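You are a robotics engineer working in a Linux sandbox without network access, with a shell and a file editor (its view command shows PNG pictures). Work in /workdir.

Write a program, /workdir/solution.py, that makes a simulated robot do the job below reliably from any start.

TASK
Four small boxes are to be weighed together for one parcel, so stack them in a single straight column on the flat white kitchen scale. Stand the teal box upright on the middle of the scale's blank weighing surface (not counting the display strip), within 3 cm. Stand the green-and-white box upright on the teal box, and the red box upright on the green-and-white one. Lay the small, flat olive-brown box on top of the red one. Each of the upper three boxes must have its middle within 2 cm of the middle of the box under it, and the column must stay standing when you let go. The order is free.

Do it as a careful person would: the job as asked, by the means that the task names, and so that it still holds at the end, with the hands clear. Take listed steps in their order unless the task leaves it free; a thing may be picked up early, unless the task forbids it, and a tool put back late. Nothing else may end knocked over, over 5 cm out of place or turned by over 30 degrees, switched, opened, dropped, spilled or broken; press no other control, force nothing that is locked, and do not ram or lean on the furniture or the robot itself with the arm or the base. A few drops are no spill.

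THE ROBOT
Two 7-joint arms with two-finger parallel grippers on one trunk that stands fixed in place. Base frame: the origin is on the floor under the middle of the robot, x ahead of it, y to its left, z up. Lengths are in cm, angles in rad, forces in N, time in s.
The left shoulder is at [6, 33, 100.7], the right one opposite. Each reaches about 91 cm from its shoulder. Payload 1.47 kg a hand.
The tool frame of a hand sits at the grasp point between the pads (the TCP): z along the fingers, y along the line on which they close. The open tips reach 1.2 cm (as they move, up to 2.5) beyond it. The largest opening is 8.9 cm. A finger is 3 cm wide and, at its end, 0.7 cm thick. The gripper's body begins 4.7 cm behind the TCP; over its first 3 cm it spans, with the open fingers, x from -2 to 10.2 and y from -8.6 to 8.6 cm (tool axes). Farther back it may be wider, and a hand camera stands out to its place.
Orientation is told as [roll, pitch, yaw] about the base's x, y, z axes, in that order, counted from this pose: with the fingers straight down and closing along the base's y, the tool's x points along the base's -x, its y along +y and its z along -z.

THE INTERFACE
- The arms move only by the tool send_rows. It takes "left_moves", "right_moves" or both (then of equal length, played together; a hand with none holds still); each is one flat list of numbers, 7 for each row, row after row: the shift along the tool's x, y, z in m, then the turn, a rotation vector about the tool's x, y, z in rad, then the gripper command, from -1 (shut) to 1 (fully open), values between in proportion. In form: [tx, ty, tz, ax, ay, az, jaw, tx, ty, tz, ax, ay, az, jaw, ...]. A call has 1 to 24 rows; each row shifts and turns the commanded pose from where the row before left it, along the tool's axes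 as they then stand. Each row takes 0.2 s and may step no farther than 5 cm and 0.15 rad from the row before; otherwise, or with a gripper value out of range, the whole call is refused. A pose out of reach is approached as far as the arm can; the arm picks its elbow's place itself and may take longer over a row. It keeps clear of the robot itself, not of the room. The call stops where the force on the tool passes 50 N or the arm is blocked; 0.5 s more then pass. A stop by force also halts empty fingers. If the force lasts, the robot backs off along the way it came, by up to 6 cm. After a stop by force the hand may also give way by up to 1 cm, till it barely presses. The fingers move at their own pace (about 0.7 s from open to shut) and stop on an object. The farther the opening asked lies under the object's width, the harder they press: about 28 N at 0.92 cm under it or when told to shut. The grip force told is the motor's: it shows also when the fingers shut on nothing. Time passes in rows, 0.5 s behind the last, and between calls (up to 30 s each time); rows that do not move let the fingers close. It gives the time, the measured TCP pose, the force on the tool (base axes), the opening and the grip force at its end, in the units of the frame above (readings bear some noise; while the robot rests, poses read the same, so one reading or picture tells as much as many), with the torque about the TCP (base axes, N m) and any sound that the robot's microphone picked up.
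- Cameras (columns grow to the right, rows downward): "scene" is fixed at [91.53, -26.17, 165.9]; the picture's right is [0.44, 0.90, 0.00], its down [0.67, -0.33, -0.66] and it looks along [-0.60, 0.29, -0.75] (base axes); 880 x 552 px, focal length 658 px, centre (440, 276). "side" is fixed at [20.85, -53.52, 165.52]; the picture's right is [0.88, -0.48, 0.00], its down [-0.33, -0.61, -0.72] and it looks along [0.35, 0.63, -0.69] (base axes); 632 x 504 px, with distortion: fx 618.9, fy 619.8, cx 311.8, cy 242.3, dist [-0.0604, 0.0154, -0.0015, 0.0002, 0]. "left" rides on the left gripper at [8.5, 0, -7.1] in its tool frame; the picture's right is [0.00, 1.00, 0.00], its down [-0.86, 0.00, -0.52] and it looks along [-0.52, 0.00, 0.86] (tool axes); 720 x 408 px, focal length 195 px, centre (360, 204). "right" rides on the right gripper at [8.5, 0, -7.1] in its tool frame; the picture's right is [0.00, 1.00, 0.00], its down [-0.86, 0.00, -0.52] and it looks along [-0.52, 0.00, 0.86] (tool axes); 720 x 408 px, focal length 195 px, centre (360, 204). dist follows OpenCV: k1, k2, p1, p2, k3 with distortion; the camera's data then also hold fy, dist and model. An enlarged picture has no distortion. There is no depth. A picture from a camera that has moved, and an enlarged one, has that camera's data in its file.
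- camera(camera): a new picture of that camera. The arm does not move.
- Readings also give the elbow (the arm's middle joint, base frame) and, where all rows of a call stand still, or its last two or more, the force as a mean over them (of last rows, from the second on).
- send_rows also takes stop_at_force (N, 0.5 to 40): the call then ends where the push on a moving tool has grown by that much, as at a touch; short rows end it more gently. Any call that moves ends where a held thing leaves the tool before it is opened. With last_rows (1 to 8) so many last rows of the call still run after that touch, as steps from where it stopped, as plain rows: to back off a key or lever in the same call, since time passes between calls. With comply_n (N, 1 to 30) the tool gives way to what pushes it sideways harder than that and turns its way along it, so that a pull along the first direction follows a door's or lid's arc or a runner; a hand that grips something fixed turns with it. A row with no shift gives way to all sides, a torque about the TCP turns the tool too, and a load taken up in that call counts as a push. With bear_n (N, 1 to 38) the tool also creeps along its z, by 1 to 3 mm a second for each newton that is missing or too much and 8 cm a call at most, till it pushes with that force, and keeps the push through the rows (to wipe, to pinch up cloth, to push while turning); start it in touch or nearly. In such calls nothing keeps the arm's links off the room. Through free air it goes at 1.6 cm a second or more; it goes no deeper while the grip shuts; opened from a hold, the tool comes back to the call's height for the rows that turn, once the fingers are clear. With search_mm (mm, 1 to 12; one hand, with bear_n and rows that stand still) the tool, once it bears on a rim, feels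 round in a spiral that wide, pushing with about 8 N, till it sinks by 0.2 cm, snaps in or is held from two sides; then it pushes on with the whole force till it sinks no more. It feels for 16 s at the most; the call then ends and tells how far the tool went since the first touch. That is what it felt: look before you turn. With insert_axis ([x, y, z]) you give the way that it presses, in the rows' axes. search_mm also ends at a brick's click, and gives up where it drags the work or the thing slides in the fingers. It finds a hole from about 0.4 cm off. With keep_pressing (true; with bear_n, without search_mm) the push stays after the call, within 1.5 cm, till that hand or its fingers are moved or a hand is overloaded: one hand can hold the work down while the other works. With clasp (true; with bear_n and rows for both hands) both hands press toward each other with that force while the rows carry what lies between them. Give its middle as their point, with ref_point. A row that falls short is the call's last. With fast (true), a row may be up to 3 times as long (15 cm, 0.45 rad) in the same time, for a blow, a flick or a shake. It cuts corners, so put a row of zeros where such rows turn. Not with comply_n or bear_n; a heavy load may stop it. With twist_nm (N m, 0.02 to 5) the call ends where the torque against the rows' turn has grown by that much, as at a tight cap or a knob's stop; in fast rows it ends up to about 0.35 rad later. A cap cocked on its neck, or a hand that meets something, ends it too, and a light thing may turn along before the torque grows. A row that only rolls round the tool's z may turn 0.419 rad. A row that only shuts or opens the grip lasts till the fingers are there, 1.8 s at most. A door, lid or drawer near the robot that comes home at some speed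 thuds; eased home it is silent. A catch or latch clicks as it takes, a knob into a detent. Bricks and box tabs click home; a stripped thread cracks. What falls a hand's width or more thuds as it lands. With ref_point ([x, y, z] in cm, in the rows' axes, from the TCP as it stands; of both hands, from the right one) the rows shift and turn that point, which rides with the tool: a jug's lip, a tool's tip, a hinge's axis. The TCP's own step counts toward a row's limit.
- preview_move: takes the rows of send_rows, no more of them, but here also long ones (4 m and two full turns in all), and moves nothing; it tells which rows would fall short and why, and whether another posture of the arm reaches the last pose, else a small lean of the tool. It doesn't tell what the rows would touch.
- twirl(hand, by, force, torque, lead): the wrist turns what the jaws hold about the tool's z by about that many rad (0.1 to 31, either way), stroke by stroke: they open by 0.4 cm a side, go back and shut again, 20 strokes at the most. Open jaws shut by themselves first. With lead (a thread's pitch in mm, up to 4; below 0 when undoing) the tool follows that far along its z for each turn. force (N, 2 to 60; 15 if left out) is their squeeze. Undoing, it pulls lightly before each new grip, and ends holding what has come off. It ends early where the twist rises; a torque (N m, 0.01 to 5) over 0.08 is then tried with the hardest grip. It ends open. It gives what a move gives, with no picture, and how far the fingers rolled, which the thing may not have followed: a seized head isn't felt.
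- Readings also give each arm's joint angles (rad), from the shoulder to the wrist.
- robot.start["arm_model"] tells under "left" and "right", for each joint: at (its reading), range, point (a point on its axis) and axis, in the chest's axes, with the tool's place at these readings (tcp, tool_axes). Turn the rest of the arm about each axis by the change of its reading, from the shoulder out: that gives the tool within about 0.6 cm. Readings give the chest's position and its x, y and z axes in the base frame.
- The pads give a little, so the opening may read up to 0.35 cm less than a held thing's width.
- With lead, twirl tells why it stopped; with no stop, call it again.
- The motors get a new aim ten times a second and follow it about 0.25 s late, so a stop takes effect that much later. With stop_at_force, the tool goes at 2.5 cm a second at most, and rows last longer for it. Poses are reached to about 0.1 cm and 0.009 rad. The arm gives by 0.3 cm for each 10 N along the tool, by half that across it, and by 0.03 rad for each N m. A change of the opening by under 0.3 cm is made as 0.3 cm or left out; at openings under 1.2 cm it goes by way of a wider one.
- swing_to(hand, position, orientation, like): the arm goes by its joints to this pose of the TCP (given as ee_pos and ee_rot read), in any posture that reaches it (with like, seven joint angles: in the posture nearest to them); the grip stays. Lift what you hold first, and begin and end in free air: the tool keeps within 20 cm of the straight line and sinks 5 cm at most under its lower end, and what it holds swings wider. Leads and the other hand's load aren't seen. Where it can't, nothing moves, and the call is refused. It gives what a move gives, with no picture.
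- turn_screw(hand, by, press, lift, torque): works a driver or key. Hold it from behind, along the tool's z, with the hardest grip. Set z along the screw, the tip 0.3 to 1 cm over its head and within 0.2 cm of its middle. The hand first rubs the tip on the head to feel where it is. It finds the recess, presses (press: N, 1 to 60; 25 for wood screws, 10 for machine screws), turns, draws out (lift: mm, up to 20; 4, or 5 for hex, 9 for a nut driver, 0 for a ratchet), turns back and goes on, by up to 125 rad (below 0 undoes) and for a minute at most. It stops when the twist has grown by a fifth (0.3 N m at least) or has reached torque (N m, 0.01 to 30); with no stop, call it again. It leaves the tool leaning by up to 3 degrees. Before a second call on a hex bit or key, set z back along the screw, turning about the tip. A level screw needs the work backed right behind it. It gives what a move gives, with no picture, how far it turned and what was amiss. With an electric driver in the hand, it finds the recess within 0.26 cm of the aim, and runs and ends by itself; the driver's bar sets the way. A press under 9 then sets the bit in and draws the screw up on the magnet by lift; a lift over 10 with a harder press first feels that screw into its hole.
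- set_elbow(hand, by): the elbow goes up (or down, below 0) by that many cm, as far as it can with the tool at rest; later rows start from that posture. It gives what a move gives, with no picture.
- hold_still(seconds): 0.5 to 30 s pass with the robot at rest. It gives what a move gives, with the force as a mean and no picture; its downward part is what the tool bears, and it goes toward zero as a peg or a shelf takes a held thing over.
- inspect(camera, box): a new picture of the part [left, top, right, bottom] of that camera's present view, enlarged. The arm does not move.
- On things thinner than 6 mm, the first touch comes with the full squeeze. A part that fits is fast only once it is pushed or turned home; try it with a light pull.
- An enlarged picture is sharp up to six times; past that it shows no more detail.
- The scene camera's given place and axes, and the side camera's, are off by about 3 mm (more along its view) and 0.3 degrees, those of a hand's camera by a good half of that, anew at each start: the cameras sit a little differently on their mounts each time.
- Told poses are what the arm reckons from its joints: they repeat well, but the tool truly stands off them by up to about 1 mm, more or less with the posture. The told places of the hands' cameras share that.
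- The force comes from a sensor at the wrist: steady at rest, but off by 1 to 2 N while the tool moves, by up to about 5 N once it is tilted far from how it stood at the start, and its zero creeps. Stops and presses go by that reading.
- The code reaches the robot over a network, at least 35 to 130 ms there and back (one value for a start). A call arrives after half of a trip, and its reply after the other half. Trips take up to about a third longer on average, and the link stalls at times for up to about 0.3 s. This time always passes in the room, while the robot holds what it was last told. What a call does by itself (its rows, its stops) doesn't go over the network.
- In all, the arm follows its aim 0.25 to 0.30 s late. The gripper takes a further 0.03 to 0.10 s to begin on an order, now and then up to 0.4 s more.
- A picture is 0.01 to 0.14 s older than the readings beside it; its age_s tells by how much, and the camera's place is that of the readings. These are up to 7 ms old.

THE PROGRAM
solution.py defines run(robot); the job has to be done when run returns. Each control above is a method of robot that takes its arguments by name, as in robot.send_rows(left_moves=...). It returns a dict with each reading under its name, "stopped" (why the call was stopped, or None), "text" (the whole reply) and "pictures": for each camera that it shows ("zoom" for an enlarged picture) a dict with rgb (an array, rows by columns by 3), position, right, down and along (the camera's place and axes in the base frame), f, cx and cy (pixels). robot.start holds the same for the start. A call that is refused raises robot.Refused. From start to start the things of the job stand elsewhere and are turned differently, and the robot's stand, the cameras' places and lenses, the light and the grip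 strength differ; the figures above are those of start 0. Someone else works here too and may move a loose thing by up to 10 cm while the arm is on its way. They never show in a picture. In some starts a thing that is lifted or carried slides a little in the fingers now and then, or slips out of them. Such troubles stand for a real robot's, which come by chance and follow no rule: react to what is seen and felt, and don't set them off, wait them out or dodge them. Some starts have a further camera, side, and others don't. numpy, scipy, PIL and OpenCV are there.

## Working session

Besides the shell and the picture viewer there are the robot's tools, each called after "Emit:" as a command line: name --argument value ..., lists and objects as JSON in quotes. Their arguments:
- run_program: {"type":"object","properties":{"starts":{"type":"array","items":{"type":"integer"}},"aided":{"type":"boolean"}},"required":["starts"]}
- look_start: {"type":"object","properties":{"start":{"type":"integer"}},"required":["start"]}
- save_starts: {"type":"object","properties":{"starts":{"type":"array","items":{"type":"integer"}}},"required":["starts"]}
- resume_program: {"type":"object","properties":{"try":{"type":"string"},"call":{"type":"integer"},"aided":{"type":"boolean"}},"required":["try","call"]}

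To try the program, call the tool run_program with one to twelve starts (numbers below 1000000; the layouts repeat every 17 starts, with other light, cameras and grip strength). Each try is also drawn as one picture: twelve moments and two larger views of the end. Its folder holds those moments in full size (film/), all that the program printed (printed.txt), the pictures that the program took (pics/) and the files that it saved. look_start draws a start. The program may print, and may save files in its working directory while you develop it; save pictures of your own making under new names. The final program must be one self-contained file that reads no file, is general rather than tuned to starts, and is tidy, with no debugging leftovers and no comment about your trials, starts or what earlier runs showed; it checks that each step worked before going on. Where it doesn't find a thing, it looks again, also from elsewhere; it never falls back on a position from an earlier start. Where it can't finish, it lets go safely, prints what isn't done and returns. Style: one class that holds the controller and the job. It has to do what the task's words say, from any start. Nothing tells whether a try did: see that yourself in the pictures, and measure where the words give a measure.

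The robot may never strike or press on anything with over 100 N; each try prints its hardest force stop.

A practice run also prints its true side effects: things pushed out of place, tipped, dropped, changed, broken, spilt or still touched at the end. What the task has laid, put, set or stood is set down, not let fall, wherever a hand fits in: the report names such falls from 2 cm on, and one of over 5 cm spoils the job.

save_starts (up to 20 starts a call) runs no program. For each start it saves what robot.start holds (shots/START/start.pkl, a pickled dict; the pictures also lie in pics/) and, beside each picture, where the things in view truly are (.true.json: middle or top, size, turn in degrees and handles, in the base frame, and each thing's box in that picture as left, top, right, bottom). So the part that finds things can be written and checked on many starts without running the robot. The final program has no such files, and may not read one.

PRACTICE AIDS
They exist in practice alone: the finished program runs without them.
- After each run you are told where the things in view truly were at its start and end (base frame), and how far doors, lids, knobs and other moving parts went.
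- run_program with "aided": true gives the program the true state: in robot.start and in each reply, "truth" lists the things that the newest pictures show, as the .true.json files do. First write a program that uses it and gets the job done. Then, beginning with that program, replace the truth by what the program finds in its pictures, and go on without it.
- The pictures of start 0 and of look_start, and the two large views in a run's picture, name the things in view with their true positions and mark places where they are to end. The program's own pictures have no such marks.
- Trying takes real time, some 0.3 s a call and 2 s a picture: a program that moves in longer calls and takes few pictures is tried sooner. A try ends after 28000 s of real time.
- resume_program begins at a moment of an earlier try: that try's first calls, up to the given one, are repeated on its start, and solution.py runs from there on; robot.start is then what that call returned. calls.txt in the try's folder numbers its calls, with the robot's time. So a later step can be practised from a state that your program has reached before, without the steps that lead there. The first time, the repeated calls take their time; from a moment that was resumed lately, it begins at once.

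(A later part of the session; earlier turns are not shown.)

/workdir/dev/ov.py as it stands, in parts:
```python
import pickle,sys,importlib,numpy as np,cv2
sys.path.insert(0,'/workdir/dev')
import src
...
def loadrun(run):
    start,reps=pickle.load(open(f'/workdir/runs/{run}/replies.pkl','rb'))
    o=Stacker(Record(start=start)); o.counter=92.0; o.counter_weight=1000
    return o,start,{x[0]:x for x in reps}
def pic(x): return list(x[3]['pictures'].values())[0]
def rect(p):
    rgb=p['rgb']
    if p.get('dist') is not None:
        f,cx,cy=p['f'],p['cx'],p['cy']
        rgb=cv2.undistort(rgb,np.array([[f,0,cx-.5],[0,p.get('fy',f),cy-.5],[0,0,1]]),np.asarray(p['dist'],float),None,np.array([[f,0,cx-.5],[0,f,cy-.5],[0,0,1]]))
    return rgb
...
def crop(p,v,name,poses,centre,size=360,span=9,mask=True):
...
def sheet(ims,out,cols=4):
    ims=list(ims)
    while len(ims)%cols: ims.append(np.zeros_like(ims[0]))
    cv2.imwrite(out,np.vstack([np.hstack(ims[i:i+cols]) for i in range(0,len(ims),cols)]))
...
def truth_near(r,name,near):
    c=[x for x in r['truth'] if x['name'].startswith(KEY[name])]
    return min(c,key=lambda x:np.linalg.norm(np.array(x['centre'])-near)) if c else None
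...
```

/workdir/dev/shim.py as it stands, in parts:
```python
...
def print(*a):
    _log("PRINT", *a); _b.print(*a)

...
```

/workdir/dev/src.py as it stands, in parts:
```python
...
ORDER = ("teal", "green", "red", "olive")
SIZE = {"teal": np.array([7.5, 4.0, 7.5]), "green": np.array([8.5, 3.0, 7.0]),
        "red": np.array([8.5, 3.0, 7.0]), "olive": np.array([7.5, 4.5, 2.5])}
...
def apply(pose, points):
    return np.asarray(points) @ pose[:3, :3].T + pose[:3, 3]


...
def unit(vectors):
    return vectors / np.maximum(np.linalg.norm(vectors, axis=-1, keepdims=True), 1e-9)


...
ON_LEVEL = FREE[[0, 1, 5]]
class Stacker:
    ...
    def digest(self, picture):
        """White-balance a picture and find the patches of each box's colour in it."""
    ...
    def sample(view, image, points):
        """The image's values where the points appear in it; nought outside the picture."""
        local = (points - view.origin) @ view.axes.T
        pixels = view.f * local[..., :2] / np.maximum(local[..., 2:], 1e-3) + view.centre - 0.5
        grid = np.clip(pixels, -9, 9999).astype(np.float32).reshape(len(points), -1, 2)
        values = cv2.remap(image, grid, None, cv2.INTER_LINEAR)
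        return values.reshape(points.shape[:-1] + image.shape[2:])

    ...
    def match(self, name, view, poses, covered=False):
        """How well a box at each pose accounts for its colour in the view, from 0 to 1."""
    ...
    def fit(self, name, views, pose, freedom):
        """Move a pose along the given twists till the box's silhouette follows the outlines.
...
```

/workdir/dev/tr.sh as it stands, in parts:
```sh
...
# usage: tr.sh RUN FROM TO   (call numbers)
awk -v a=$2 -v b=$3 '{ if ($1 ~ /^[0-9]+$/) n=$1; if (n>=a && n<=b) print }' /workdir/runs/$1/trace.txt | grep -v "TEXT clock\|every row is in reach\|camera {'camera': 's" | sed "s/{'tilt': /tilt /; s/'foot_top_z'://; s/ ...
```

Emit:
run_program --starts '[101,102,103,104,105,106,107,108,109,110,111,112]' --aided true

```text
start 101: the program ran to its end; ended at 177 s after 116 calls; force stops 0; side effects: jellybox2 tipped; jellybox was dropped, not set down; lidbox was dropped, not set down; jellybox2 was dropped, not set down; pickbox was dropped, not set down; jar lid box was let fall 12 cm into its place; picture: runs/009_start101/film.png
truly, at the start (base frame, cm): jar lid box middle [43.3, 10.3, 95.7], turned -90.0 degrees; kitchen scale pan top [50.2, -14.0, 93.8], turned 90.0 degrees; jelly powder box middle [53.1, 1.8, 95.5], turned -90.0 degrees; jelly powder box middle [61.6, 15.8, 95.5], turned 0.0 degrees; toothpick box middle [38.5, 24.0, 93.2], turned -90.0 degrees; kitchen scale middle [52.0, -14.0, 92.9], turned 90.0 degrees; kitchen scale tare button middle [60.6, -8.5, 93.9], slid to -0.0 (shut 0.0, open 0.2); chilled dough ball middle [55.0, 37.0, 95.2], turned -90.0 degrees; chilled dough ball middle [57.0, 43.5, 95.2], turned -90.0 degrees; pastry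 board middle [55.0, 43.0, 92.8], turned -88.0 degrees; chilled dough ball middle [55.0, 50.0, 95.2], turned -90.0 degrees
truly, at the end (base frame, cm): jar lid box middle [56.0, 9.5, 95.7], turned 173.0 degrees; kitchen scale pan top [50.2, -14.0, 93.8], turned 90.0 degrees; jelly powder box middle [53.6, -3.9, 96.9], turned 101.0 degrees; jelly powder box middle [60.6, 0.5, 93.5], turned -64.0 degrees; toothpick box middle [51.4, -13.8, 95.0], turned -122.0 degrees; kitchen scale middle [52.0, -14.0, 92.9], turned 90.0 degrees; kitchen scale tare button middle [60.6, -8.5, 93.9], slid to -0.0 (shut 0.0, open 0.2); pie plate middle [74.0, -12.0, 93.2], turned -90.0 degrees; chilled dough ball middle [55.0, 50.0, 95.2], turned -90.0 degrees; pastry board middle [55.0, 43.0, 92.8], turned -88.0 degrees; wooden spoon middle [84.5, -9.3, 92.6], turned -94.0 degrees; chilled dough ball middle [57.0, 43.5, 95.2], turned -90.0 degrees; chilled dough ball middle [55.0, 37.0, 95.2], turned -90.0 degrees
truly, parts that move: kitchen scale tare button slides from 0 (shut) to 2 (open) mm: -0 at the start, -0 to -0 on the way, -0 at the end
Done: the four boxes stand in one column on the scale.
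clock 176.3 calls 116

start 102: the program ran to its end; ended at 163 s after 118 calls; force stops 0; side effects: lidbox tipped; jellybox tipped; pickbox was dropped, not set down; lidbox was dropped, not set down; jellybox was dropped, not set down; jellybox2 was dropped, not set down; picture: runs/009_start102/film.png
truly, at the start (base frame, cm): jar lid box middle [55.4, -3.8, 95.7], turned -90.0 degrees; kitchen scale pan top [50.2, -19.0, 93.8], turned 90.0 degrees; jelly powder box middle [61.1, 8.4, 95.5], turned -90.0 degrees; jelly powder box middle [47.9, 16.0, 95.5], turned 0.0 degrees; toothpick box middle [49.0, 9.1, 93.2], turned -90.0 degrees; chilled dough ball middle [55.0, 32.0, 95.2], turned -90.0 degrees; kitchen scale middle [52.0, -19.0, 92.9], turned 90.0 degrees; chilled dough ball middle [57.0, 38.5, 95.2], turned -90.0 degrees; pastry board middle [55.0, 38.0, 92.8], turned -88.0 degrees; kitchen scale tare button middle [60.6, -13.5, 93.9], slid to -0.0 (shut 0.0, open 0.2)
truly, at the end (base frame, cm): jar lid box middle [42.7, -4.3, 94.0], turned 45.0 degrees; kitchen scale pan top [50.2, -19.0, 93.8], turned 90.0 degrees; jelly powder box middle [54.1, -21.3, 95.3], turned -93.0 degrees; jelly powder box middle [53.3, -0.1, 95.5], turned -70.0 degrees; toothpick box middle [53.9, -11.7, 95.0], turned -148.0 degrees; kitchen scale tare button middle [60.6, -13.5, 93.9], slid to -0.0 (shut 0.0, open 0.2); kitchen scale middle [52.0, -19.0, 92.9], turned 90.0 degrees; pie plate middle [74.0, -17.0, 93.2], turned -90.0 degrees; teaspoon middle [45.0, 60.0, 92.3], turned -20.0 degrees; chilled dough ball middle [55.0, 45.0, 95.2], turned -90.0 degrees; wooden spoon middle [84.5, -14.3, 92.6], turned -94.0 degrees; pastry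 board middle [55.0, 38.0, 92.8], turned -88.0 degrees; chilled dough ball middle [57.0, 38.5, 95.2], turned -90.0 degrees; chilled dough ball middle [55.0, 32.0, 95.2], turned -90.0 degrees; dinner bun middle [49.2, 88.9, 94.5]
truly, parts that move: kitchen scale tare button slides from 0 (shut) to 2 (open) mm: -0 at the start, -0 to -0 on the way, -0 at the end
Done: the four boxes stand in one column on the scale.
clock 163.3 calls 118

start 103: the program ran to its end; ended at 147 s after 109 calls; force stops 0; side effects: jellybox2 tipped; jellybox2 was dropped, not set down; lidbox was dropped, not set down; pickbox was dropped, not set down; jellybox was dropped, not set down; jar lid box was let fall 10 cm into its place; picture: runs/009_start103/film.png
truly, at the start (base frame, cm): jar lid box middle [45.2, 11.9, 95.7], turned -90.0 degrees; kitchen scale pan top [55.2, -9.0, 93.8], turned 90.0 degrees; jelly powder box middle [67.6, 11.3, 95.5], turned -90.0 degrees; jelly powder box middle [68.1, 20.1, 95.5], turned 0.0 degrees; toothpick box middle [42.8, 43.2, 93.2], turned -90.0 degrees; kitchen scale middle [57.0, -9.0, 92.9], turned 90.0 degrees; stirring spoon middle [48.5, 46.0, 160.3], turned 170.0 degrees; chilled dough ball middle [60.0, 42.0, 95.2], turned -90.0 degrees; kitchen scale tare button middle [65.6, -3.5, 93.9], slid to -0.0 (shut 0.0, open 0.2)
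truly, at the end (base frame, cm): jar lid box middle [61.3, 3.4, 96.7], turned 81.0 degrees; kitchen scale pan top [55.2, -9.0, 93.8], turned 90.0 degrees; jelly powder box middle [57.8, -11.1, 97.3], turned 82.0 degrees; jelly powder box middle [48.3, 13.3, 93.5], turned 83.0 degrees; toothpick box middle [56.4, 6.8, 93.2], turned -81.0 degrees; kitchen scale tare button middle [65.6, -3.5, 93.9], slid to -0.0 (shut 0.0, open 0.2); kitchen scale middle [57.0, -9.0, 92.9], turned 90.0 degrees; pie plate middle [79.0, -7.0, 93.2], turned -90.0 degrees; chilled dough ball middle [60.0, 42.0, 95.2], turned -90.0 degrees; wooden spoon middle [89.5, -4.3, 92.6], turned -94.0 degrees; pastry board middle [60.0, 48.0, 92.8], turned -88.0 degrees; chilled dough ball middle [62.0, 48.5, 95.2], turned -90.0 degrees
truly, parts that move: kitchen scale tare button slides from 0 (shut) to 2 (open) mm: -0 at the start, -0 to -0 on the way, -0 at the end
Done: the four boxes stand in one column on the scale.
clock 147.1 calls 109

start 104: the program ran to its end; ended at 170 s after 118 calls; force stops 0; side effects: lidbox tipped; jellybox tipped; lidbox was dropped, not set down; jellybox2 was dropped, not set down; jar lid box was let fall 12 cm into its place; picture: runs/009_start104/film.png
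truly, at the start (base frame, cm): jar lid box middle [43.8, 6.8, 95.7], turned -90.0 degrees; kitchen scale pan top [55.2, -14.0, 93.8], turned 90.0 degrees; jelly powder box middle [66.4, 1.9, 95.5], turned -90.0 degrees; jelly powder box middle [70.0, 17.6, 95.5], turned 0.0 degrees; toothpick box middle [45.5, 24.4, 93.2], turned -90.0 degrees; kitchen scale middle [57.0, -14.0, 92.9], turned 90.0 degrees; kitchen scale tare button middle [65.6, -8.5, 93.9], slid to -0.0 (shut 0.0, open 0.2); stirring spoon middle [48.5, 41.0, 160.3], turned 170.0 degrees; chilled dough ball middle [60.0, 37.0, 95.2], turned -90.0 degrees
truly, at the end (base frame, cm): jar lid box middle [74.7, 9.3, 94.0], turned -19.0 degrees; kitchen scale pan top [55.2, -14.0, 93.8], turned 90.0 degrees; jelly powder box middle [59.8, -13.9, 95.3], turned 68.0 degrees; jelly powder box middle [62.4, -0.6, 95.5], turned 122.0 degrees; toothpick box middle [51.6, -2.5, 94.2], turned 90.0 degrees; kitchen scale middle [57.0, -14.0, 92.9], turned 90.0 degrees; kitchen scale tare button middle [65.6, -8.5, 93.9], slid to -0.0 (shut 0.0, open 0.2); teaspoon middle [50.0, 65.0, 92.3], turned -20.0 degrees; pie plate middle [79.0, -12.0, 93.2], turned -90.0 degrees; chilled dough ball middle [60.0, 50.0, 95.2], turned -90.0 degrees; pastry board middle [60.0, 43.0, 92.8], turned -88.0 degrees; chilled dough ball middle [62.0, 43.5, 95.2], turned -90.0 degrees; chilled dough ball middle [60.0, 37.0, 95.2], turned -90.0 degrees; wooden spoon middle [89.5, -9.3, 92.6], turned -94.0 degrees
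truly, parts that move: kitchen scale tare button slides from 0 (shut) to 2 (open) mm: -0 at the start, -0 to -0 on the way, -0 at the end
Done: the four boxes stand in one column on the scale.
clock 170.3 calls 118

start 105: the program ran to its end; ended at 157 s after 114 calls; force stops 0; side effects: lidbox tipped; jellybox2 tipped; jellybox was dropped, not set down; pickbox was dropped, not set down; lidbox was dropped, not set down; jar lid box was let fall 11 cm into its place; picture: runs/009_start105/film.png
truly, at the start (base frame, cm): jar lid box middle [55.6, 2.5, 95.7], turned -90.0 degrees; kitchen scale pan top [55.2, -19.0, 93.8], turned 90.0 degrees; jelly powder box middle [68.2, 0.7, 95.5], turned -90.0 degrees; jelly powder box middle [68.3, 9.6, 95.5], turned 0.0 degrees; toothpick box middle [50.1, 17.0, 93.2], turned -90.0 degrees; chilled dough ball middle [60.0, 32.0, 95.2], turned -90.0 degrees; chilled dough ball middle [62.0, 38.5, 95.2], turned -90.0 degrees; pastry board middle [60.0, 38.0, 92.8], turned -88.0 degrees; kitchen scale middle [57.0, -19.0, 92.9], turned 90.0 degrees
truly, at the end (base frame, cm): jar lid box middle [68.9, -8.9, 95.2], turned -98.0 degrees; kitchen scale pan top [55.2, -19.0, 93.8], turned 90.0 degrees; jelly powder box middle [58.9, -7.5, 98.0], turned 44.0 degrees; jelly powder box middle [60.4, -21.1, 95.3], turned -52.0 degrees; toothpick box middle [60.1, -5.3, 93.2], turned -96.0 degrees; kitchen scale tare button middle [65.6, -13.5, 93.9], slid to -0.0 (shut 0.0, open 0.2); kitchen scale middle [57.0, -19.0, 92.9], turned 90.0 degrees; pie plate middle [79.0, -17.0, 93.2], turned -91.0 degrees; teaspoon middle [50.0, 60.0, 92.3], turned -20.0 degrees; chilled dough ball middle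 [60.0, 45.0, 95.2], turned -90.0 degrees; wooden spoon middle [89.5, -14.3, 92.6], turned -94.0 degrees; pastry board middle [60.0, 38.0, 92.8], turned -88.0 degrees; chilled dough ball middle [60.0, 32.0, 95.2], turned -90.0 degrees; chilled dough ball middle [62.0, 38.5, 95.2], turned -90.0 degrees; dinner bun middle [54.2, 88.9, 94.5]
truly, parts that move: kitchen scale tare button slides from 0 (shut) to 2 (open) mm: -0 at the start, -0 to -0 on the way, -0 at the end
Done: the four boxes stand in one column on the scale.
clock 156.5 calls 114

start 106: the program ran to its end; ended at 163 s after 117 calls; force stops 0; side effects: pickbox tipped; jellybox tipped; jellybox2 tipped; lidbox was dropped, not set down; pickbox was dropped, not set down; jellybox2 was dropped, not set down; picture: runs/009_start106/film.png
truly, at the start (base frame, cm): jar lid box middle [43.7, 6.4, 95.7], turned -90.0 degrees; kitchen scale pan top [50.2, -9.0, 93.8], turned 90.0 degrees; jelly powder box middle [64.3, 16.4, 95.5], turned -90.0 degrees; jelly powder box middle [56.4, 29.0, 95.5], turned 0.0 degrees; toothpick box middle [39.7, 41.1, 93.2], turned -90.0 degrees; kitchen scale middle [52.0, -9.0, 92.9], turned 90.0 degrees; chilled dough ball middle [55.0, 42.0, 95.2], turned -90.0 degrees; kitchen scale tare button middle [60.6, -3.5, 93.9], slid to -0.0 (shut 0.0, open 0.2); pastry board middle [55.0, 48.0, 92.8], turned -88.0 degrees; chilled dough ball middle [57.0, 48.5, 95.2], turned -90.0 degrees
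truly, at the end (base frame, cm): jar lid box middle [53.5, 0.6, 98.4], turned 65.0 degrees; kitchen scale pan top [50.2, -9.0, 93.8], turned 90.0 degrees; jelly powder box middle [57.2, 5.6, 93.5], turned -118.0 degrees; jelly powder box middle [45.0, -16.5, 95.3], turned -8.0 degrees; toothpick box middle [58.3, 15.1, 94.2], turned -178.0 degrees; kitchen scale tare button middle [60.6, -3.5, 93.9], slid to -0.0 (shut 0.0, open 0.2); kitchen scale middle [52.0, -9.0, 92.9], turned 90.0 degrees; pie plate middle [74.0, -7.0, 93.2], turned -90.0 degrees; chilled dough ball middle [55.0, 42.0, 95.2], turned -90.0 degrees; wooden spoon middle [84.5, -4.3, 92.6], turned -94.0 degrees; chilled dough ball middle [57.0, 48.5, 95.2], turned -90.0 degrees; pastry board middle [55.0, 48.0, 92.8], turned -88.0 degrees; rolling pin middle [74.5, 50.0, 94.7], turned -87.0 degrees; chilled dough ball middle [55.0, 55.0, 95.2], turned -90.0 degrees
truly, parts that move: kitchen scale tare button slides from 0 (shut) to 2 (open) mm: -0 at the start, -0 to -0 on the way, -0 at the end
Done: the four boxes stand in one column on the scale.
clock 163.2 calls 117

start 107: the program ran to its end; ended at 176 s after 117 calls; force stops 0; side effects: pickbox was dropped, not set down; jellybox was dropped, not set down; lidbox was dropped, not set down; jar lid box was let fall 9 cm into its place; picture: runs/009_start107/film.png
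truly, at the start (base frame, cm): jar lid box middle [52.6, 2.3, 95.7], turned -90.0 degrees; kitchen scale pan top [55.2, -14.0, 93.8], turned 90.0 degrees; jelly powder box middle [65.2, 1.4, 95.5], turned -90.0 degrees; jelly powder box middle [68.0, 19.5, 95.5], turned 0.0 degrees; toothpick box middle [54.5, 20.6, 93.2], turned -90.0 degrees; kitchen scale middle [57.0, -14.0, 92.9], turned 90.0 degrees; stirring spoon middle [48.5, 41.0, 160.3], turned 170.0 degrees; kitchen scale tare button middle [65.6, -8.5, 93.9], slid to -0.0 (shut 0.0, open 0.2); chilled dough ball middle [60.0, 37.0, 95.2], turned -90.0 degrees
truly, at the end (base frame, cm): jar lid box middle [56.8, 3.3, 95.7], turned 113.0 degrees; kitchen scale pan top [55.2, -14.0, 93.8], turned 90.0 degrees; jelly powder box middle [68.9, 9.4, 95.5], turned 40.0 degrees; jelly powder box middle [53.7, -9.6, 97.3], turned -132.0 degrees; toothpick box middle [56.2, -15.6, 95.0], turned 65.0 degrees; kitchen scale middle [57.0, -14.0, 92.9], turned 90.0 degrees; kitchen scale tare button middle [65.6, -8.5, 93.9], slid to -0.0 (shut 0.0, open 0.2); pie plate middle [79.0, -12.0, 93.2], turned -90.0 degrees; teaspoon middle [50.0, 65.0, 92.3], turned -20.0 degrees; chilled dough ball middle [60.0, 50.0, 95.2], turned -90.0 degrees; wooden spoon middle [89.5, -9.3, 92.6], turned -94.0 degrees; pastry board middle [60.0, 43.0, 92.8], turned -88.0 degrees; chilled dough ball middle [62.0, 43.5, 95.2], turned -90.0 degrees; chilled dough ball middle [60.0, 37.0, 95.2], turned -90.0 degrees
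truly, parts that move: kitchen scale tare button slides from 0 (shut) to 2 (open) mm: -0 at the start, -0 to -0 on the way, -0 at the end
Done: the four boxes stand in one column on the scale.
clock 175.5 calls 117

start 108: the program ran to its end; ended at 122 s after 92 calls; force stops 0; side effects: lidbox tipped; lidbox was dropped, not set down; jar lid box was let fall 14 cm into its place; picture: runs/009_start108/film.png
truly, at the start (base frame, cm): jar lid box middle [66.6, -1.8, 95.7], turned -90.0 degrees; kitchen scale pan top [50.2, -19.0, 93.8], turned 90.0 degrees; jelly powder box middle [59.4, -2.8, 95.5], turned -90.0 degrees; jelly powder box middle [61.6, 11.0, 95.5], turned 0.0 degrees; toothpick box middle [47.8, 9.1, 93.2], turned -90.0 degrees; kitchen scale middle [52.0, -19.0, 92.9], turned 90.0 degrees; kitchen scale tare button middle [60.6, -13.5, 93.9], slid to -0.0 (shut 0.0, open 0.2); chilled dough ball middle [55.0, 32.0, 95.2], turned -90.0 degrees; stirring spoon middle [43.5, 36.0, 160.3], turned 170.0 degrees; chilled dough ball middle [57.0, 38.5, 95.2], turned -90.0 degrees; pastry board middle [55.0, 38.0, 92.8], turned -88.0 degrees
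truly, at the end (base frame, cm): jar lid box middle [53.1, 1.3, 94.0], turned -83.0 degrees; kitchen scale pan top [50.2, -19.0, 93.8], turned 90.0 degrees; jelly powder box middle [59.4, -2.6, 95.5], turned -90.0 degrees; jelly powder box middle [61.6, 10.9, 95.5], turned 1.0 degrees; toothpick box middle [47.9, 8.6, 93.2], turned -112.0 degrees; chilled dough ball middle [55.0, 32.0, 95.2], turned -90.0 degrees; kitchen scale tare button middle [60.6, -13.5, 93.9], slid to -0.0 (shut 0.0, open 0.2); pastry board middle [55.0, 38.0, 92.8], turned -88.0 degrees; chilled dough ball middle [57.0, 38.5, 95.2], turned -90.0 degrees; kitchen scale middle [52.0, -19.0, 92.9], turned 90.0 degrees; chilled dough ball middle [55.0, 45.0, 95.2], turned -90.0 degrees; pie plate middle [74.0, -17.0, 93.2], turned -90.0 degrees; rolling pin middle [74.5, 40.0, 94.7], turned -87.0 degrees
truly, parts that move: kitchen scale tare button slides from 0 (shut) to 2 (open) mm: -0 at the start, -0 to -0 on the way, -0 at the end
Done: the four boxes stand in one column on the scale.
clock 121.9 calls 92

start 109: the program ran to its end; ended at 152 s after 112 calls; force stops 0; side effects: lidbox tipped; jellybox tipped; jellybox2 tipped; jellybox was dropped, not set down; lidbox was dropped, not set down; pickbox was dropped, not set down; picture: runs/009_start109/film.png
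truly, at the start (base frame, cm): jar lid box middle [41.8, -2.0, 95.7], turned -90.0 degrees; kitchen scale pan top [50.2, -19.0, 93.8], turned 90.0 degrees; jelly powder box middle [58.4, 3.0, 95.5], turned -90.0 degrees; jelly powder box middle [62.0, 16.5, 95.5], turned 0.0 degrees; toothpick box middle [53.0, 15.6, 93.2], turned -90.0 degrees; chilled dough ball middle [55.0, 32.0, 95.2], turned -90.0 degrees; chilled dough ball middle [57.0, 38.5, 95.2], turned -90.0 degrees; pastry board middle [55.0, 38.0, 92.8], turned -88.0 degrees; kitchen scale middle [52.0, -19.0, 92.9], turned 90.0 degrees; chilled dough ball middle [55.0, 45.0, 95.2], turned -90.0 degrees
truly, at the end (base frame, cm): jar lid box middle [52.0, -7.1, 94.9], turned 180.0 degrees; kitchen scale pan top [50.2, -19.0, 93.8], turned 90.0 degrees; jelly powder box middle [54.5, -30.7, 94.5], turned -164.0 degrees; jelly powder box middle [59.5, 3.5, 93.5], turned -19.0 degrees; toothpick box middle [49.4, -8.4, 98.7], turned -79.0 degrees; kitchen scale tare button middle [60.6, -13.5, 93.9], slid to -0.0 (shut 0.0, open 0.2); kitchen scale middle [52.0, -19.0, 92.9], turned 90.0 degrees; teaspoon middle [45.0, 60.0, 92.3], turned -20.0 degrees; pie plate middle [74.0, -17.0, 93.2], turned -90.0 degrees; chilled dough ball middle [55.0, 45.0, 95.2], turned -90.0 degrees; pastry board middle [55.0, 38.0, 92.8], turned -88.0 degrees; chilled dough ball middle [57.0, 38.5, 95.2], turned -90.0 degrees; chilled dough ball middle [55.0, 32.0, 95.2], turned -90.0 degrees; wooden spoon middle [84.5, -14.3, 92.6], turned -94.0 degrees; dinner bun middle [49.2, 88.9, 94.5]
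truly, parts that move: kitchen scale tare button slides from 0 (shut) to 2 (open) mm: -0 at the start, -0 to -0 on the way, -0 at the end
Done: the four boxes stand in one column on the scale.
clock 152.3 calls 112

start 110: the program ran to its end; ended at 173 s after 120 calls; force stops 0; side effects: lidbox tipped; jellybox tipped; jellybox2 tipped; jellybox was dropped, not set down; jellybox2 was dropped, not set down; pickbox was dropped, not set down; picture: runs/009_start110/film.png
truly, at the start (base frame, cm): jar lid box middle [42.9, 10.5, 95.7], turned -90.0 degrees; kitchen scale pan top [55.2, -19.0, 93.8], turned 90.0 degrees; jelly powder box middle [58.8, -3.6, 95.5], turned -90.0 degrees; jelly powder box middle [68.8, 14.6, 95.5], turned 0.0 degrees; toothpick box middle [53.7, 16.7, 93.2], turned -90.0 degrees; stirring spoon middle [48.5, 36.0, 160.3], turned 170.0 degrees; kitchen scale middle [57.0, -19.0, 92.9], turned 90.0 degrees; kitchen scale tare button middle [65.6, -13.5, 93.9], slid to -0.0 (shut 0.0, open 0.2)
truly, at the end (base frame, cm): jar lid box middle [46.4, -5.5, 94.0], turned 7.0 degrees; kitchen scale pan top [55.2, -19.0, 93.8], turned 90.0 degrees; jelly powder box middle [58.5, -2.9, 93.5], turned -45.0 degrees; jelly powder box middle [45.7, 2.2, 96.2], turned -96.0 degrees; toothpick box middle [56.9, -20.5, 95.0], turned -81.0 degrees; kitchen scale middle [57.0, -19.0, 92.9], turned 90.0 degrees; kitchen scale tare button middle [65.6, -13.5, 93.9], slid to -0.0 (shut 0.0, open 0.2); pie plate middle [79.0, -17.0, 93.2], turned -90.0 degrees; teaspoon middle [50.0, 60.0, 92.3], turned -20.0 degrees; wooden spoon middle [89.5, -14.3, 92.6], turned -94.0 degrees; chilled dough ball middle [60.0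, 45.0, 95.2], turned -90.0 degrees; pastry board middle [60.0, 38.0, 92.8], turned -88.0 degrees; chilled dough ball middle [62.0, 38.5, 95.2], turned -90.0 degrees; chilled dough ball middle [60.0, 32.0, 95.2], turned -90.0 degrees; dinner bun middle [54.2, 88.9, 94.5]
truly, parts that move: kitchen scale tare button slides from 0 (shut) to 2 (open) mm: -0 at the start, -0 to -0 on the way, -0 at the end
Done: the four boxes stand in one column on the scale.
clock 173.3 calls 120

start 111: the program ran to its end; ended at 180 s after 120 calls; force stops 0; side effects: lidbox tipped; jellybox tipped; jellybox2 tipped; jellybox was dropped, not set down; jellybox2 was dropped, not set down; picture: runs/009_start111/film.png
truly, at the start (base frame, cm): jar lid box middle [37.2, -17.5, 95.7], turned -90.0 degrees; kitchen scale pan top [50.2, -19.0, 93.8], turned 90.0 degrees; jelly powder box middle [64.4, 1.6, 95.5], turned -90.0 degrees; jelly powder box middle [59.2, 17.7, 95.5], turned 0.0 degrees; toothpick box middle [42.7, 10.5, 93.2], turned -90.0 degrees; kitchen scale middle [52.0, -19.0, 92.9], turned 90.0 degrees; chilled dough ball middle [55.0, 32.0, 95.2], turned -90.0 degrees; kitchen scale tare button middle [60.6, -13.5, 93.9], slid to -0.0 (shut 0.0, open 0.2); stirring spoon middle [43.5, 36.0, 160.3], turned 170.0 degrees; chilled dough ball middle [57.0, 38.5, 95.2], turned -90.0 degrees; pastry board middle [55.0, 38.0, 92.8], turned -88.0 degrees; chilled dough ball middle [55.0, 45.0, 95.2], turned -90.0 degrees
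truly, at the end (base frame, cm): jar lid box middle [59.2, -3.0, 94.0], turned -108.0 degrees; kitchen scale pan top [50.2, -19.0, 93.8], turned 90.0 degrees; jelly powder box middle [58.2, -21.8, 95.3], turned 119.0 degrees; jelly powder box middle [62.8, -16.8, 98.1], turned -180.0 degrees; toothpick box middle [55.9, -2.2, 97.2], turned 101.0 degrees; kitchen scale tare button middle [60.6, -13.5, 93.9], slid to -0.0 (shut 0.0, open 0.2); teaspoon middle [45.0, 60.0, 92.3], turned -20.0 degrees; kitchen scale middle [52.0, -19.0, 92.9], turned 90.0 degrees; pie plate middle [74.0, -17.0, 93.2], turned -90.0 degrees; chilled dough ball middle [55.0, 45.0, 95.2], turned -90.0 degrees; chilled dough ball middle [55.0, 32.0, 95.2], turned -90.0 degrees; pastry board middle [55.0, 38.0, 92.8], turned -88.0 degrees; chilled dough ball middle [57.0, 38.5, 95.2], turned -90.0 degrees; wooden spoon middle [84.5, -14.3, 92.6], turned -94.0 degrees
truly, parts that move: kitchen scale tare button slides from 0 (shut) to 2 (open) mm: -0 at the start, -0 to -0 on the way, -0 at the end
Done: the four boxes stand in one column on the scale.
clock 179.6 calls 120

start 112: the program ran to its end; ended at 149 s after 111 calls; force stops 0; side effects: lidbox tipped; jellybox tipped; jellybox2 tipped; lidbox was dropped, not set down; jar lid box was let fall 11 cm into its place; picture: runs/009_start112/film.png
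truly, at the start (base frame, cm): jar lid box middle [68.7, 11.6, 95.7], turned -90.0 degrees; kitchen scale pan top [50.2, -9.0, 93.8], turned 90.0 degrees; jelly powder box middle [70.8, 21.1, 95.5], turned -90.0 degrees; jelly powder box middle [57.5, 28.1, 95.5], turned 0.0 degrees; toothpick box middle [48.2, 8.7, 93.2], turned -90.0 degrees; kitchen scale middle [52.0, -9.0, 92.9], turned 90.0 degrees; kitchen scale tare button middle [60.6, -3.5, 93.9], slid to -0.0 (shut 0.0, open 0.2); chilled dough ball middle [55.0, 42.0, 95.2], turned -90.0 degrees; pastry board middle [55.0, 48.0, 92.8], turned -88.0 degrees; chilled dough ball middle [57.0, 48.5, 95.2], turned -90.0 degrees
truly, at the end (base frame, cm): jar lid box middle [60.9, 8.7, 93.9], turned -105.0 degrees; kitchen scale pan top [50.2, -9.0, 93.8], turned 90.0 degrees; jelly powder box middle [56.3, 1.5, 97.5], turned -155.0 degrees; jelly powder box middle [62.3, -13.4, 95.2], turned -29.0 degrees; toothpick box middle [51.0, -4.2, 95.0], turned -141.0 degrees; kitchen scale middle [52.0, -9.0, 92.9], turned 90.0 degrees; kitchen scale tare button middle [60.6, -3.5, 93.9], slid to -0.0 (shut 0.0, open 0.2); pie plate middle [74.0, -7.0, 93.2], turned -90.0 degrees; teaspoon middle [45.0, 70.0, 92.3], turned -20.0 degrees; chilled dough ball middle [55.0, 55.0, 95.2], turned -90.0 degrees; pastry board middle [55.0, 48.0, 92.8], turned -88.0 degrees; chilled dough ball middle [57.0, 48.5, 95.2], turned -90.0 degrees; chilled dough ball middle [55.0, 42.0, 95.2], turned -90.0 degrees; wooden spoon middle [84.5, -4.3, 92.6], turned -94.0 degrees
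truly, parts that move: kitchen scale tare button slides from 0 (shut) to 2 (open) mm: -0 at the start, -0 to -0 on the way, -0 at the end
Done: the four boxes stand in one column on the scale.
clock 149.3 calls 111
```

```bash
cd /workdir && cat > dev/fallen.py <<'EOF'
from ov import *
import glob
def cases(pattern='009_*'):
    for d in sorted(glob.glob('/workdir/runs/'+pattern)):
        run=d.split('/')[-1]
        o,start,R=loadrun(run)
        tagged=[x for x in R.values() if 'target' in x[4]]
        allt=[t for x in tagged for t in x[3]['truth'] if 'box' in t['name']]
        for name in ORDER:
            xs=[x for x in tagged if x[4]['target']==name]
            near=xs[-1][4]['boxes'][name][:3,3]
            t=truth_near({'truth':allt},name,near)
            yield Record(run=run,o=o,start=start,name=name,pics=[pic(x) for x in xs],truth=t,full=[pic(R[min(x[0] for x in tagged)-k]) for k in (1,2)])
EOF
python3 - <<'EOF'
import sys; sys.path.insert(0,'/workdir/dev')
from fallen import *
ims={n:[] for n in ORDER}
for c in cases():
    print(c.run,c.name,c.truth['centre'],c.truth['tilt'],c.truth['foot_top_z'],len(c.pics))
    for p in (c.pics[0],c.pics[-1]):
        v=c.o.digest(p); im=crop(p,v,c.name,[],np.array(c.truth['centre']),size=240,span=7,mask=False)
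        cv2.putText(im,f"{c.run[-3:]} t{c.truth['tilt']}",(2,14),0,0.5,(0,0,255),1); ims[c.name].append(im)
for n in ORDER: sheet(ims[n],f'/workdir/dev/f_{n}.png',6)
EOF
```

```text
009_start101 teal [56.0, 9.5, 95.7] 0 [92.0, 99.5] 4
009_start101 green [53.6, -3.9, 96.9] 22 [92.0, 101.8] 4
009_start101 red [53.6, -3.9, 96.9] 22 [92.0, 101.8] 4
009_start101 olive [51.4, -13.8, 95.0] 0 [93.8, 96.3] 4
009_start102 teal [42.7, -4.3, 94.0] 90 [92.0, 96.0] 4
009_start102 green [54.1, -21.3, 95.3] 90 [93.8, 96.8] 4
009_start102 red [53.3, -0.1, 95.5] 0 [92.0, 99.0] 4
009_start102 olive [53.9, -11.7, 95.0] 0 [93.8, 96.3] 4
009_start103 teal [61.3, 3.4, 96.7] 16 [92.0, 101.3] 4
009_start103 green [57.8, -11.1, 97.3] 0 [93.8, 100.8] 4
009_start103 red [48.3, 13.3, 93.5] 90 [92.0, 95.0] 4
009_start103 olive [56.4, 6.8, 93.2] 0 [92.0, 94.5] 4
009_start104 teal [74.7, 9.3, 94.0] 90 [92.0, 96.0] 4
009_start104 green [63.6, -19.5, 95.3] 90 [93.8, 96.8] 4
009_start104 red [62.4, -0.6, 95.5] 0 [92.0, 99.0] 4
009_start104 olive [51.6, -2.6, 94.2] 16 [92.0, 96.5] 4
009_start105 teal [68.9, -8.9, 95.2] 90 [92.0, 98.4] 4
009_start105 green [58.9, -7.5, 98.0] 0 [94.5, 101.5] 4
009_start105 red [60.4, -21.1, 95.3] 90 [93.8, 96.8] 4
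009_start105 olive [60.1, -5.3, 93.2] 0 [92.0, 94.5] 4
009_start106 teal [53.5, 0.6, 98.4] 14 [93.8, 102.9] 4
009_start106 green [57.2, 5.6, 93.5] 90 [92.0, 95.0] 4
009_start106 red [45.0, -16.5, 95.3] 90 [93.8, 96.8] 4
009_start106 olive [58.3, 15.1, 94.2] 90 [92.0, 96.5] 4
009_start107 teal [56.8, 3.3, 95.7] 0 [92.0, 99.5] 4
009_start107 green [68.9, 9.4, 95.5] 0 [92.0, 99.0] 4
009_start107 red [53.7, -9.6, 97.3] 0 [93.8, 100.8] 4
009_start107 olive [56.2, -15.6, 95.0] 0 [93.8, 96.3] 4
009_start108 teal [53.1, 1.3, 94.0] 90 [92.0, 96.0] 4
009_start108 green [59.4, -2.6, 95.5] 0 [92.0, 99.0] 4
009_start108 red [61.6, 10.9, 95.5] 0 [92.0, 99.0] 4
009_start108 olive [47.9, 8.6, 93.2] 0 [92.0, 94.5] 4
009_start109 teal [52.0, -7.1, 94.9] 105 [92.0, 97.8] 4
009_start109 green [54.5, -30.7, 94.5] 105 [91.8, 97.2] 4
009_start109 red [59.5, 3.5, 93.5] 90 [92.0, 95.0] 4
009_start109 olive [49.4, -8.4, 98.7] 15 [96.4, 101.0] 4
009_start110 teal [46.4, -5.5, 94.0] 90 [92.0, 96.0] 4
009_start110 green [58.5, -2.9, 93.5] 90 [92.0, 95.0] 4
009_start110 red [45.7, 2.2, 96.2] 90 [92.0, 100.5] 4
009_start110 olive [56.9, -20.5, 95.0] 0 [93.8, 96.3] 4
009_start111 teal [59.2, -3.0, 94.0] 90 [92.0, 96.0] 4
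009_start111 green [58.2, -21.8, 95.3] 90 [93.8, 96.8] 4
009_start111 red [62.8, -16.8, 98.1] 96 [93.4, 102.8] 4
009_start111 olive [55.9, -2.2, 97.2] 0 [96.0, 98.5] 4
009_start112 teal [60.9, 8.7, 93.9] 90 [91.9, 95.9] 4
009_start112 green [56.3, 1.5, 97.5] 45 [92.0, 103.0] 4
009_start112 red [62.3, -13.4, 95.2] 90 [93.7, 96.7] 4
009_start112 olive [51.0, -4.2, 95.0] 0 [93.8, 96.3] 4
```

View /workdir/dev/f_olive.png

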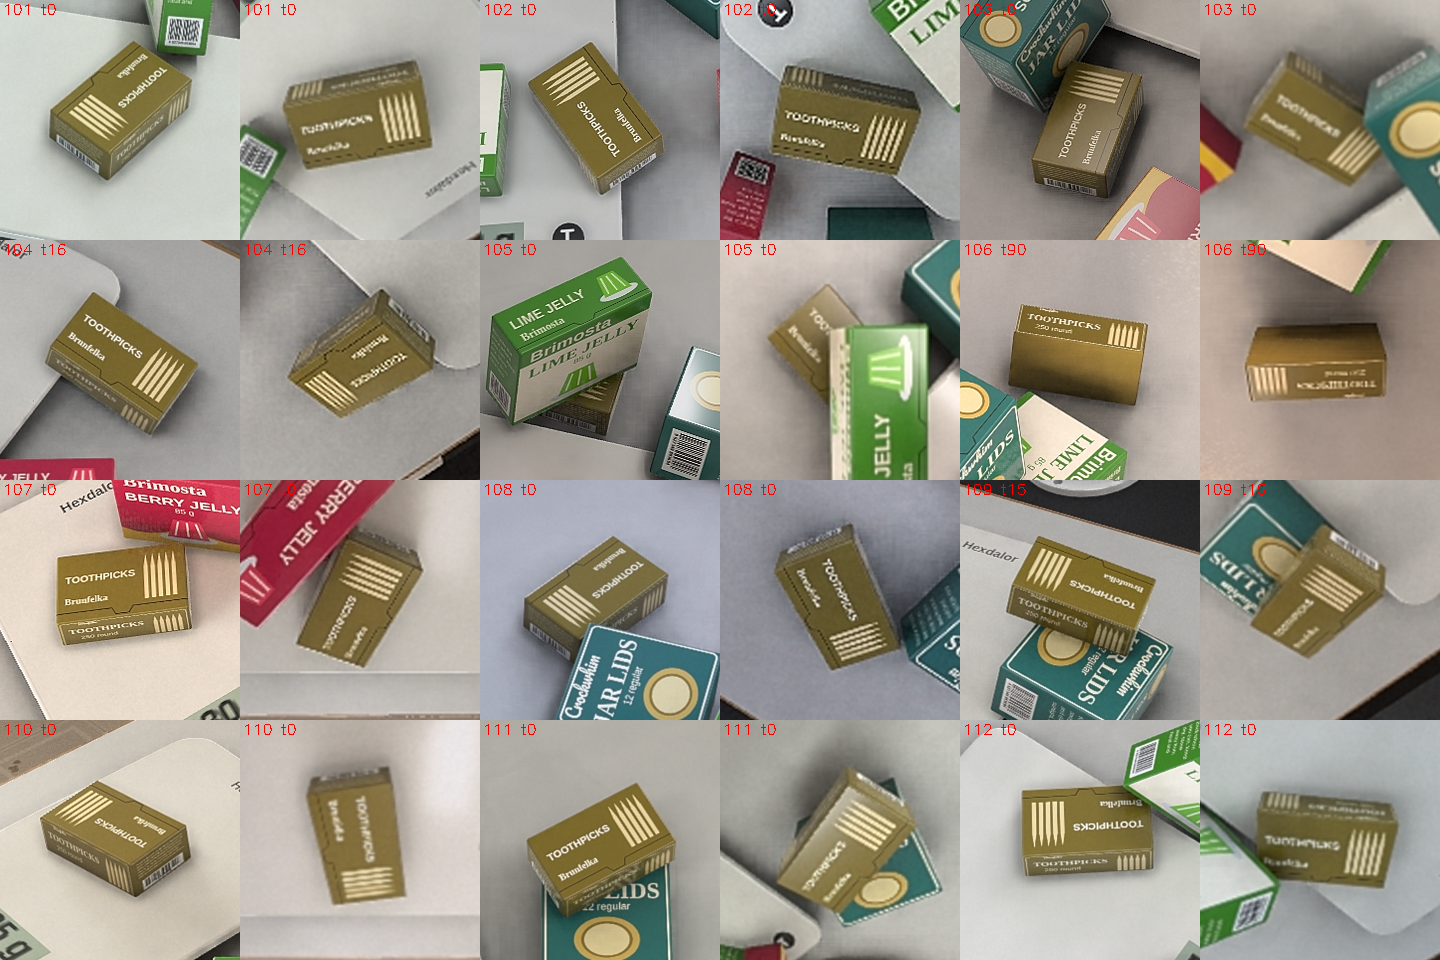

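View /workdir/dev/f_teal.png

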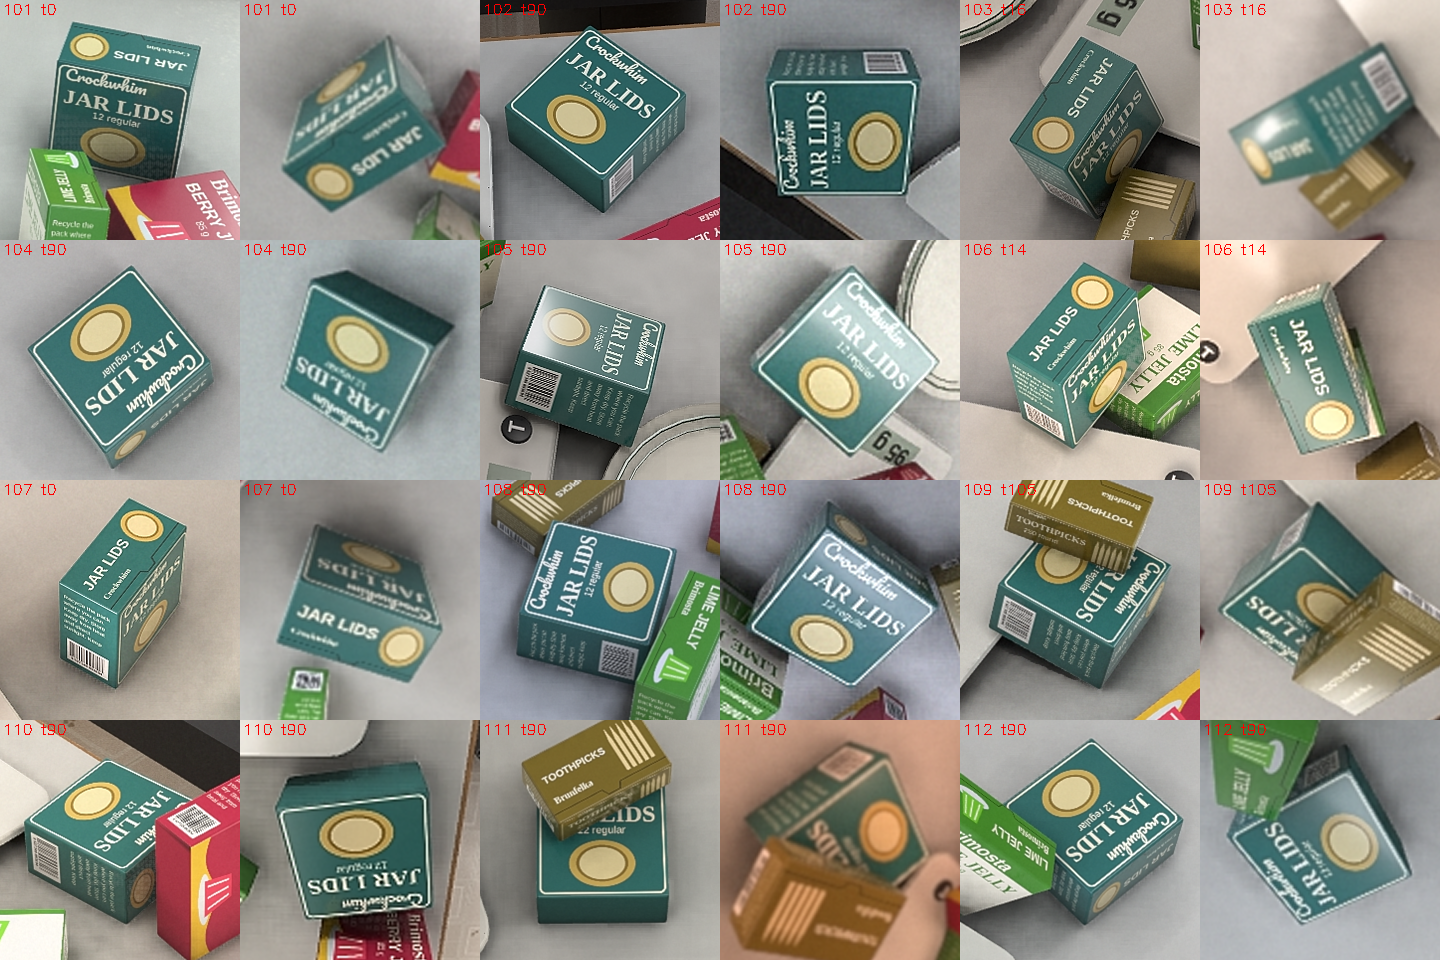

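View /workdir/dev/f_green.png

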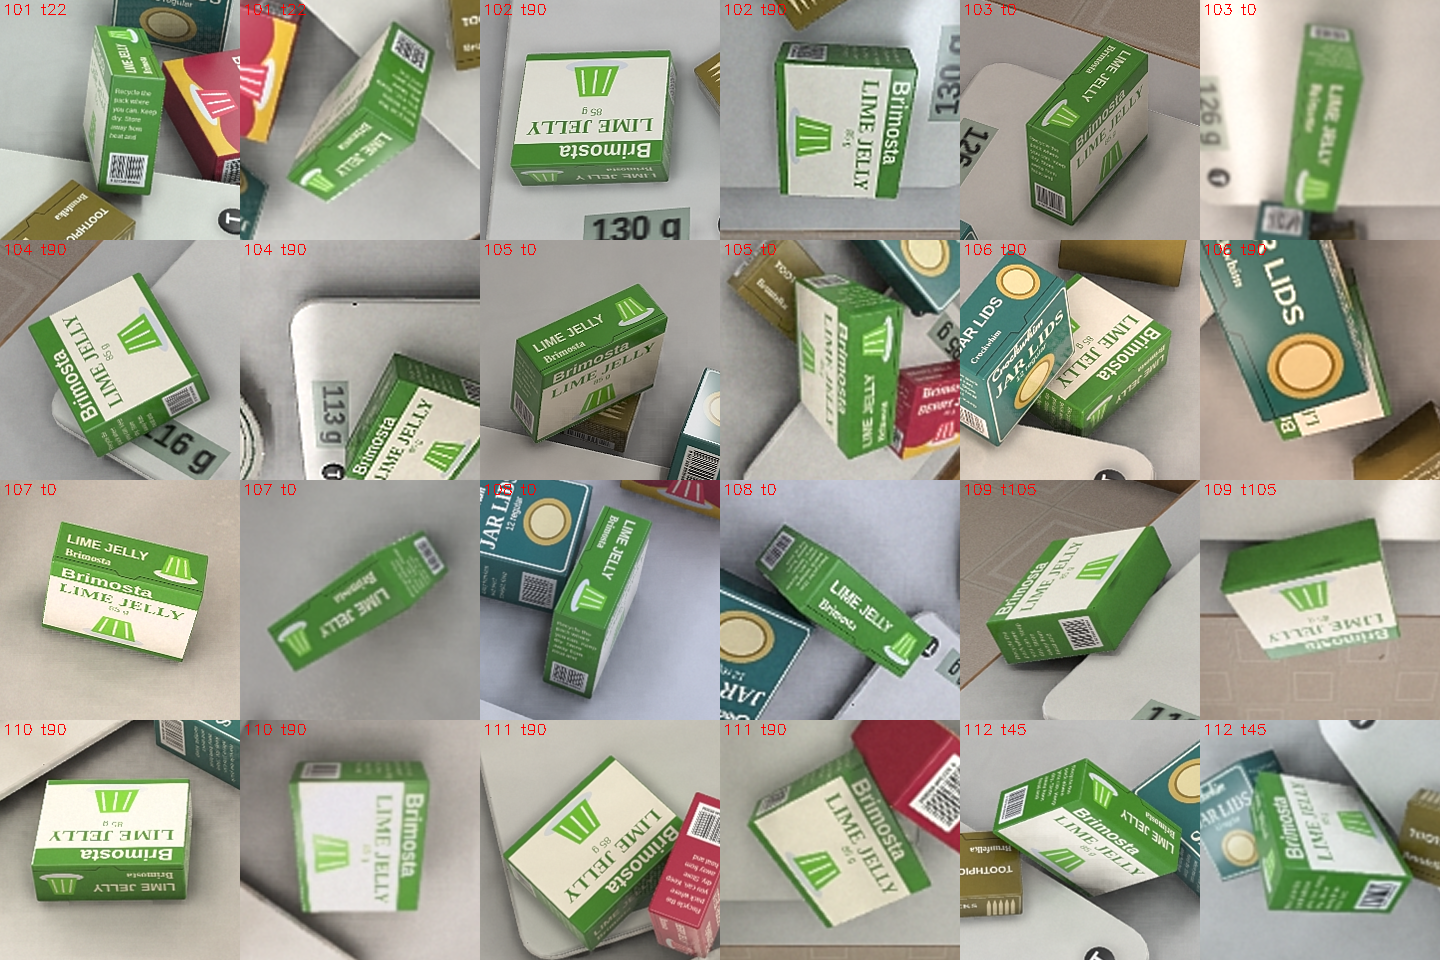

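```bash
cd /workdir && python3 - <<'EOF'
import sys; sys.path.insert(0,'/workdir/dev')
from fallen import *
# rectified faces from zoomed views of level boxes with known truth
out=[]
def face(o,p,name,pose,axis,sign):
    v=o.digest(p); half=SIZE[name]/2; a,b=[k for k in range(3) if k!=axis]
    g=np.zeros((160,160,3)); g[...,axis]=sign; g[...,a]=np.linspace(-1,1,160)[None]; g[...,b]=np.linspace(1,-1,160)[:,None]
    P=apply(pose,g*half); im=o.sample(v,np.ascontiguousarray(rect(p)[...,::-1]),P)
    n=pose[:3,axis]*sign; return im,unit(v.origin-P[80,80])@n
best={}
for run in ('007_start1','007_start2','008_start2','007_start5'):
    o,start,R=loadrun(run)
    for x in R.values():
        p=pic(x)
        if x[1]!='inspect' and x[2]['camera'] in ('scene','side'): continue
        if x[4]['load']: continue
        for name in ORDER:
            pose=x[4]['boxes'][name]; v=o.digest(p)
            q=o.fit(name,[v],pose,ON_LEVEL); m=o.match(name,v,q[None])[0]
            if m<0.6: continue
            for axis,sign in ((0,1),(0,-1),(1,1),(1,-1),(2,1)):
                im,c=face(o,p,name,q,axis,sign); s=c*m*min(v.f/np.linalg.norm(v.origin-q[:3,3]),20)
                if s>best.get((name,axis),(0,))[0]: best[name,axis]=(s,im)
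ims=[]
for axis in range(3):
    for n in ORDER:
        im=cv2.resize(best[n,axis][1],(320,320))
        for k in range(1,10): cv2.line(im,(32*k,0),(32*k,6),(0,0,255)); cv2.line(im,(0,32*k),(6,32*k),(0,0,255))
        ims.append(im)
sheet(ims,'/workdir/dev/m0.png')
EOF
```

```text
(no output)
```

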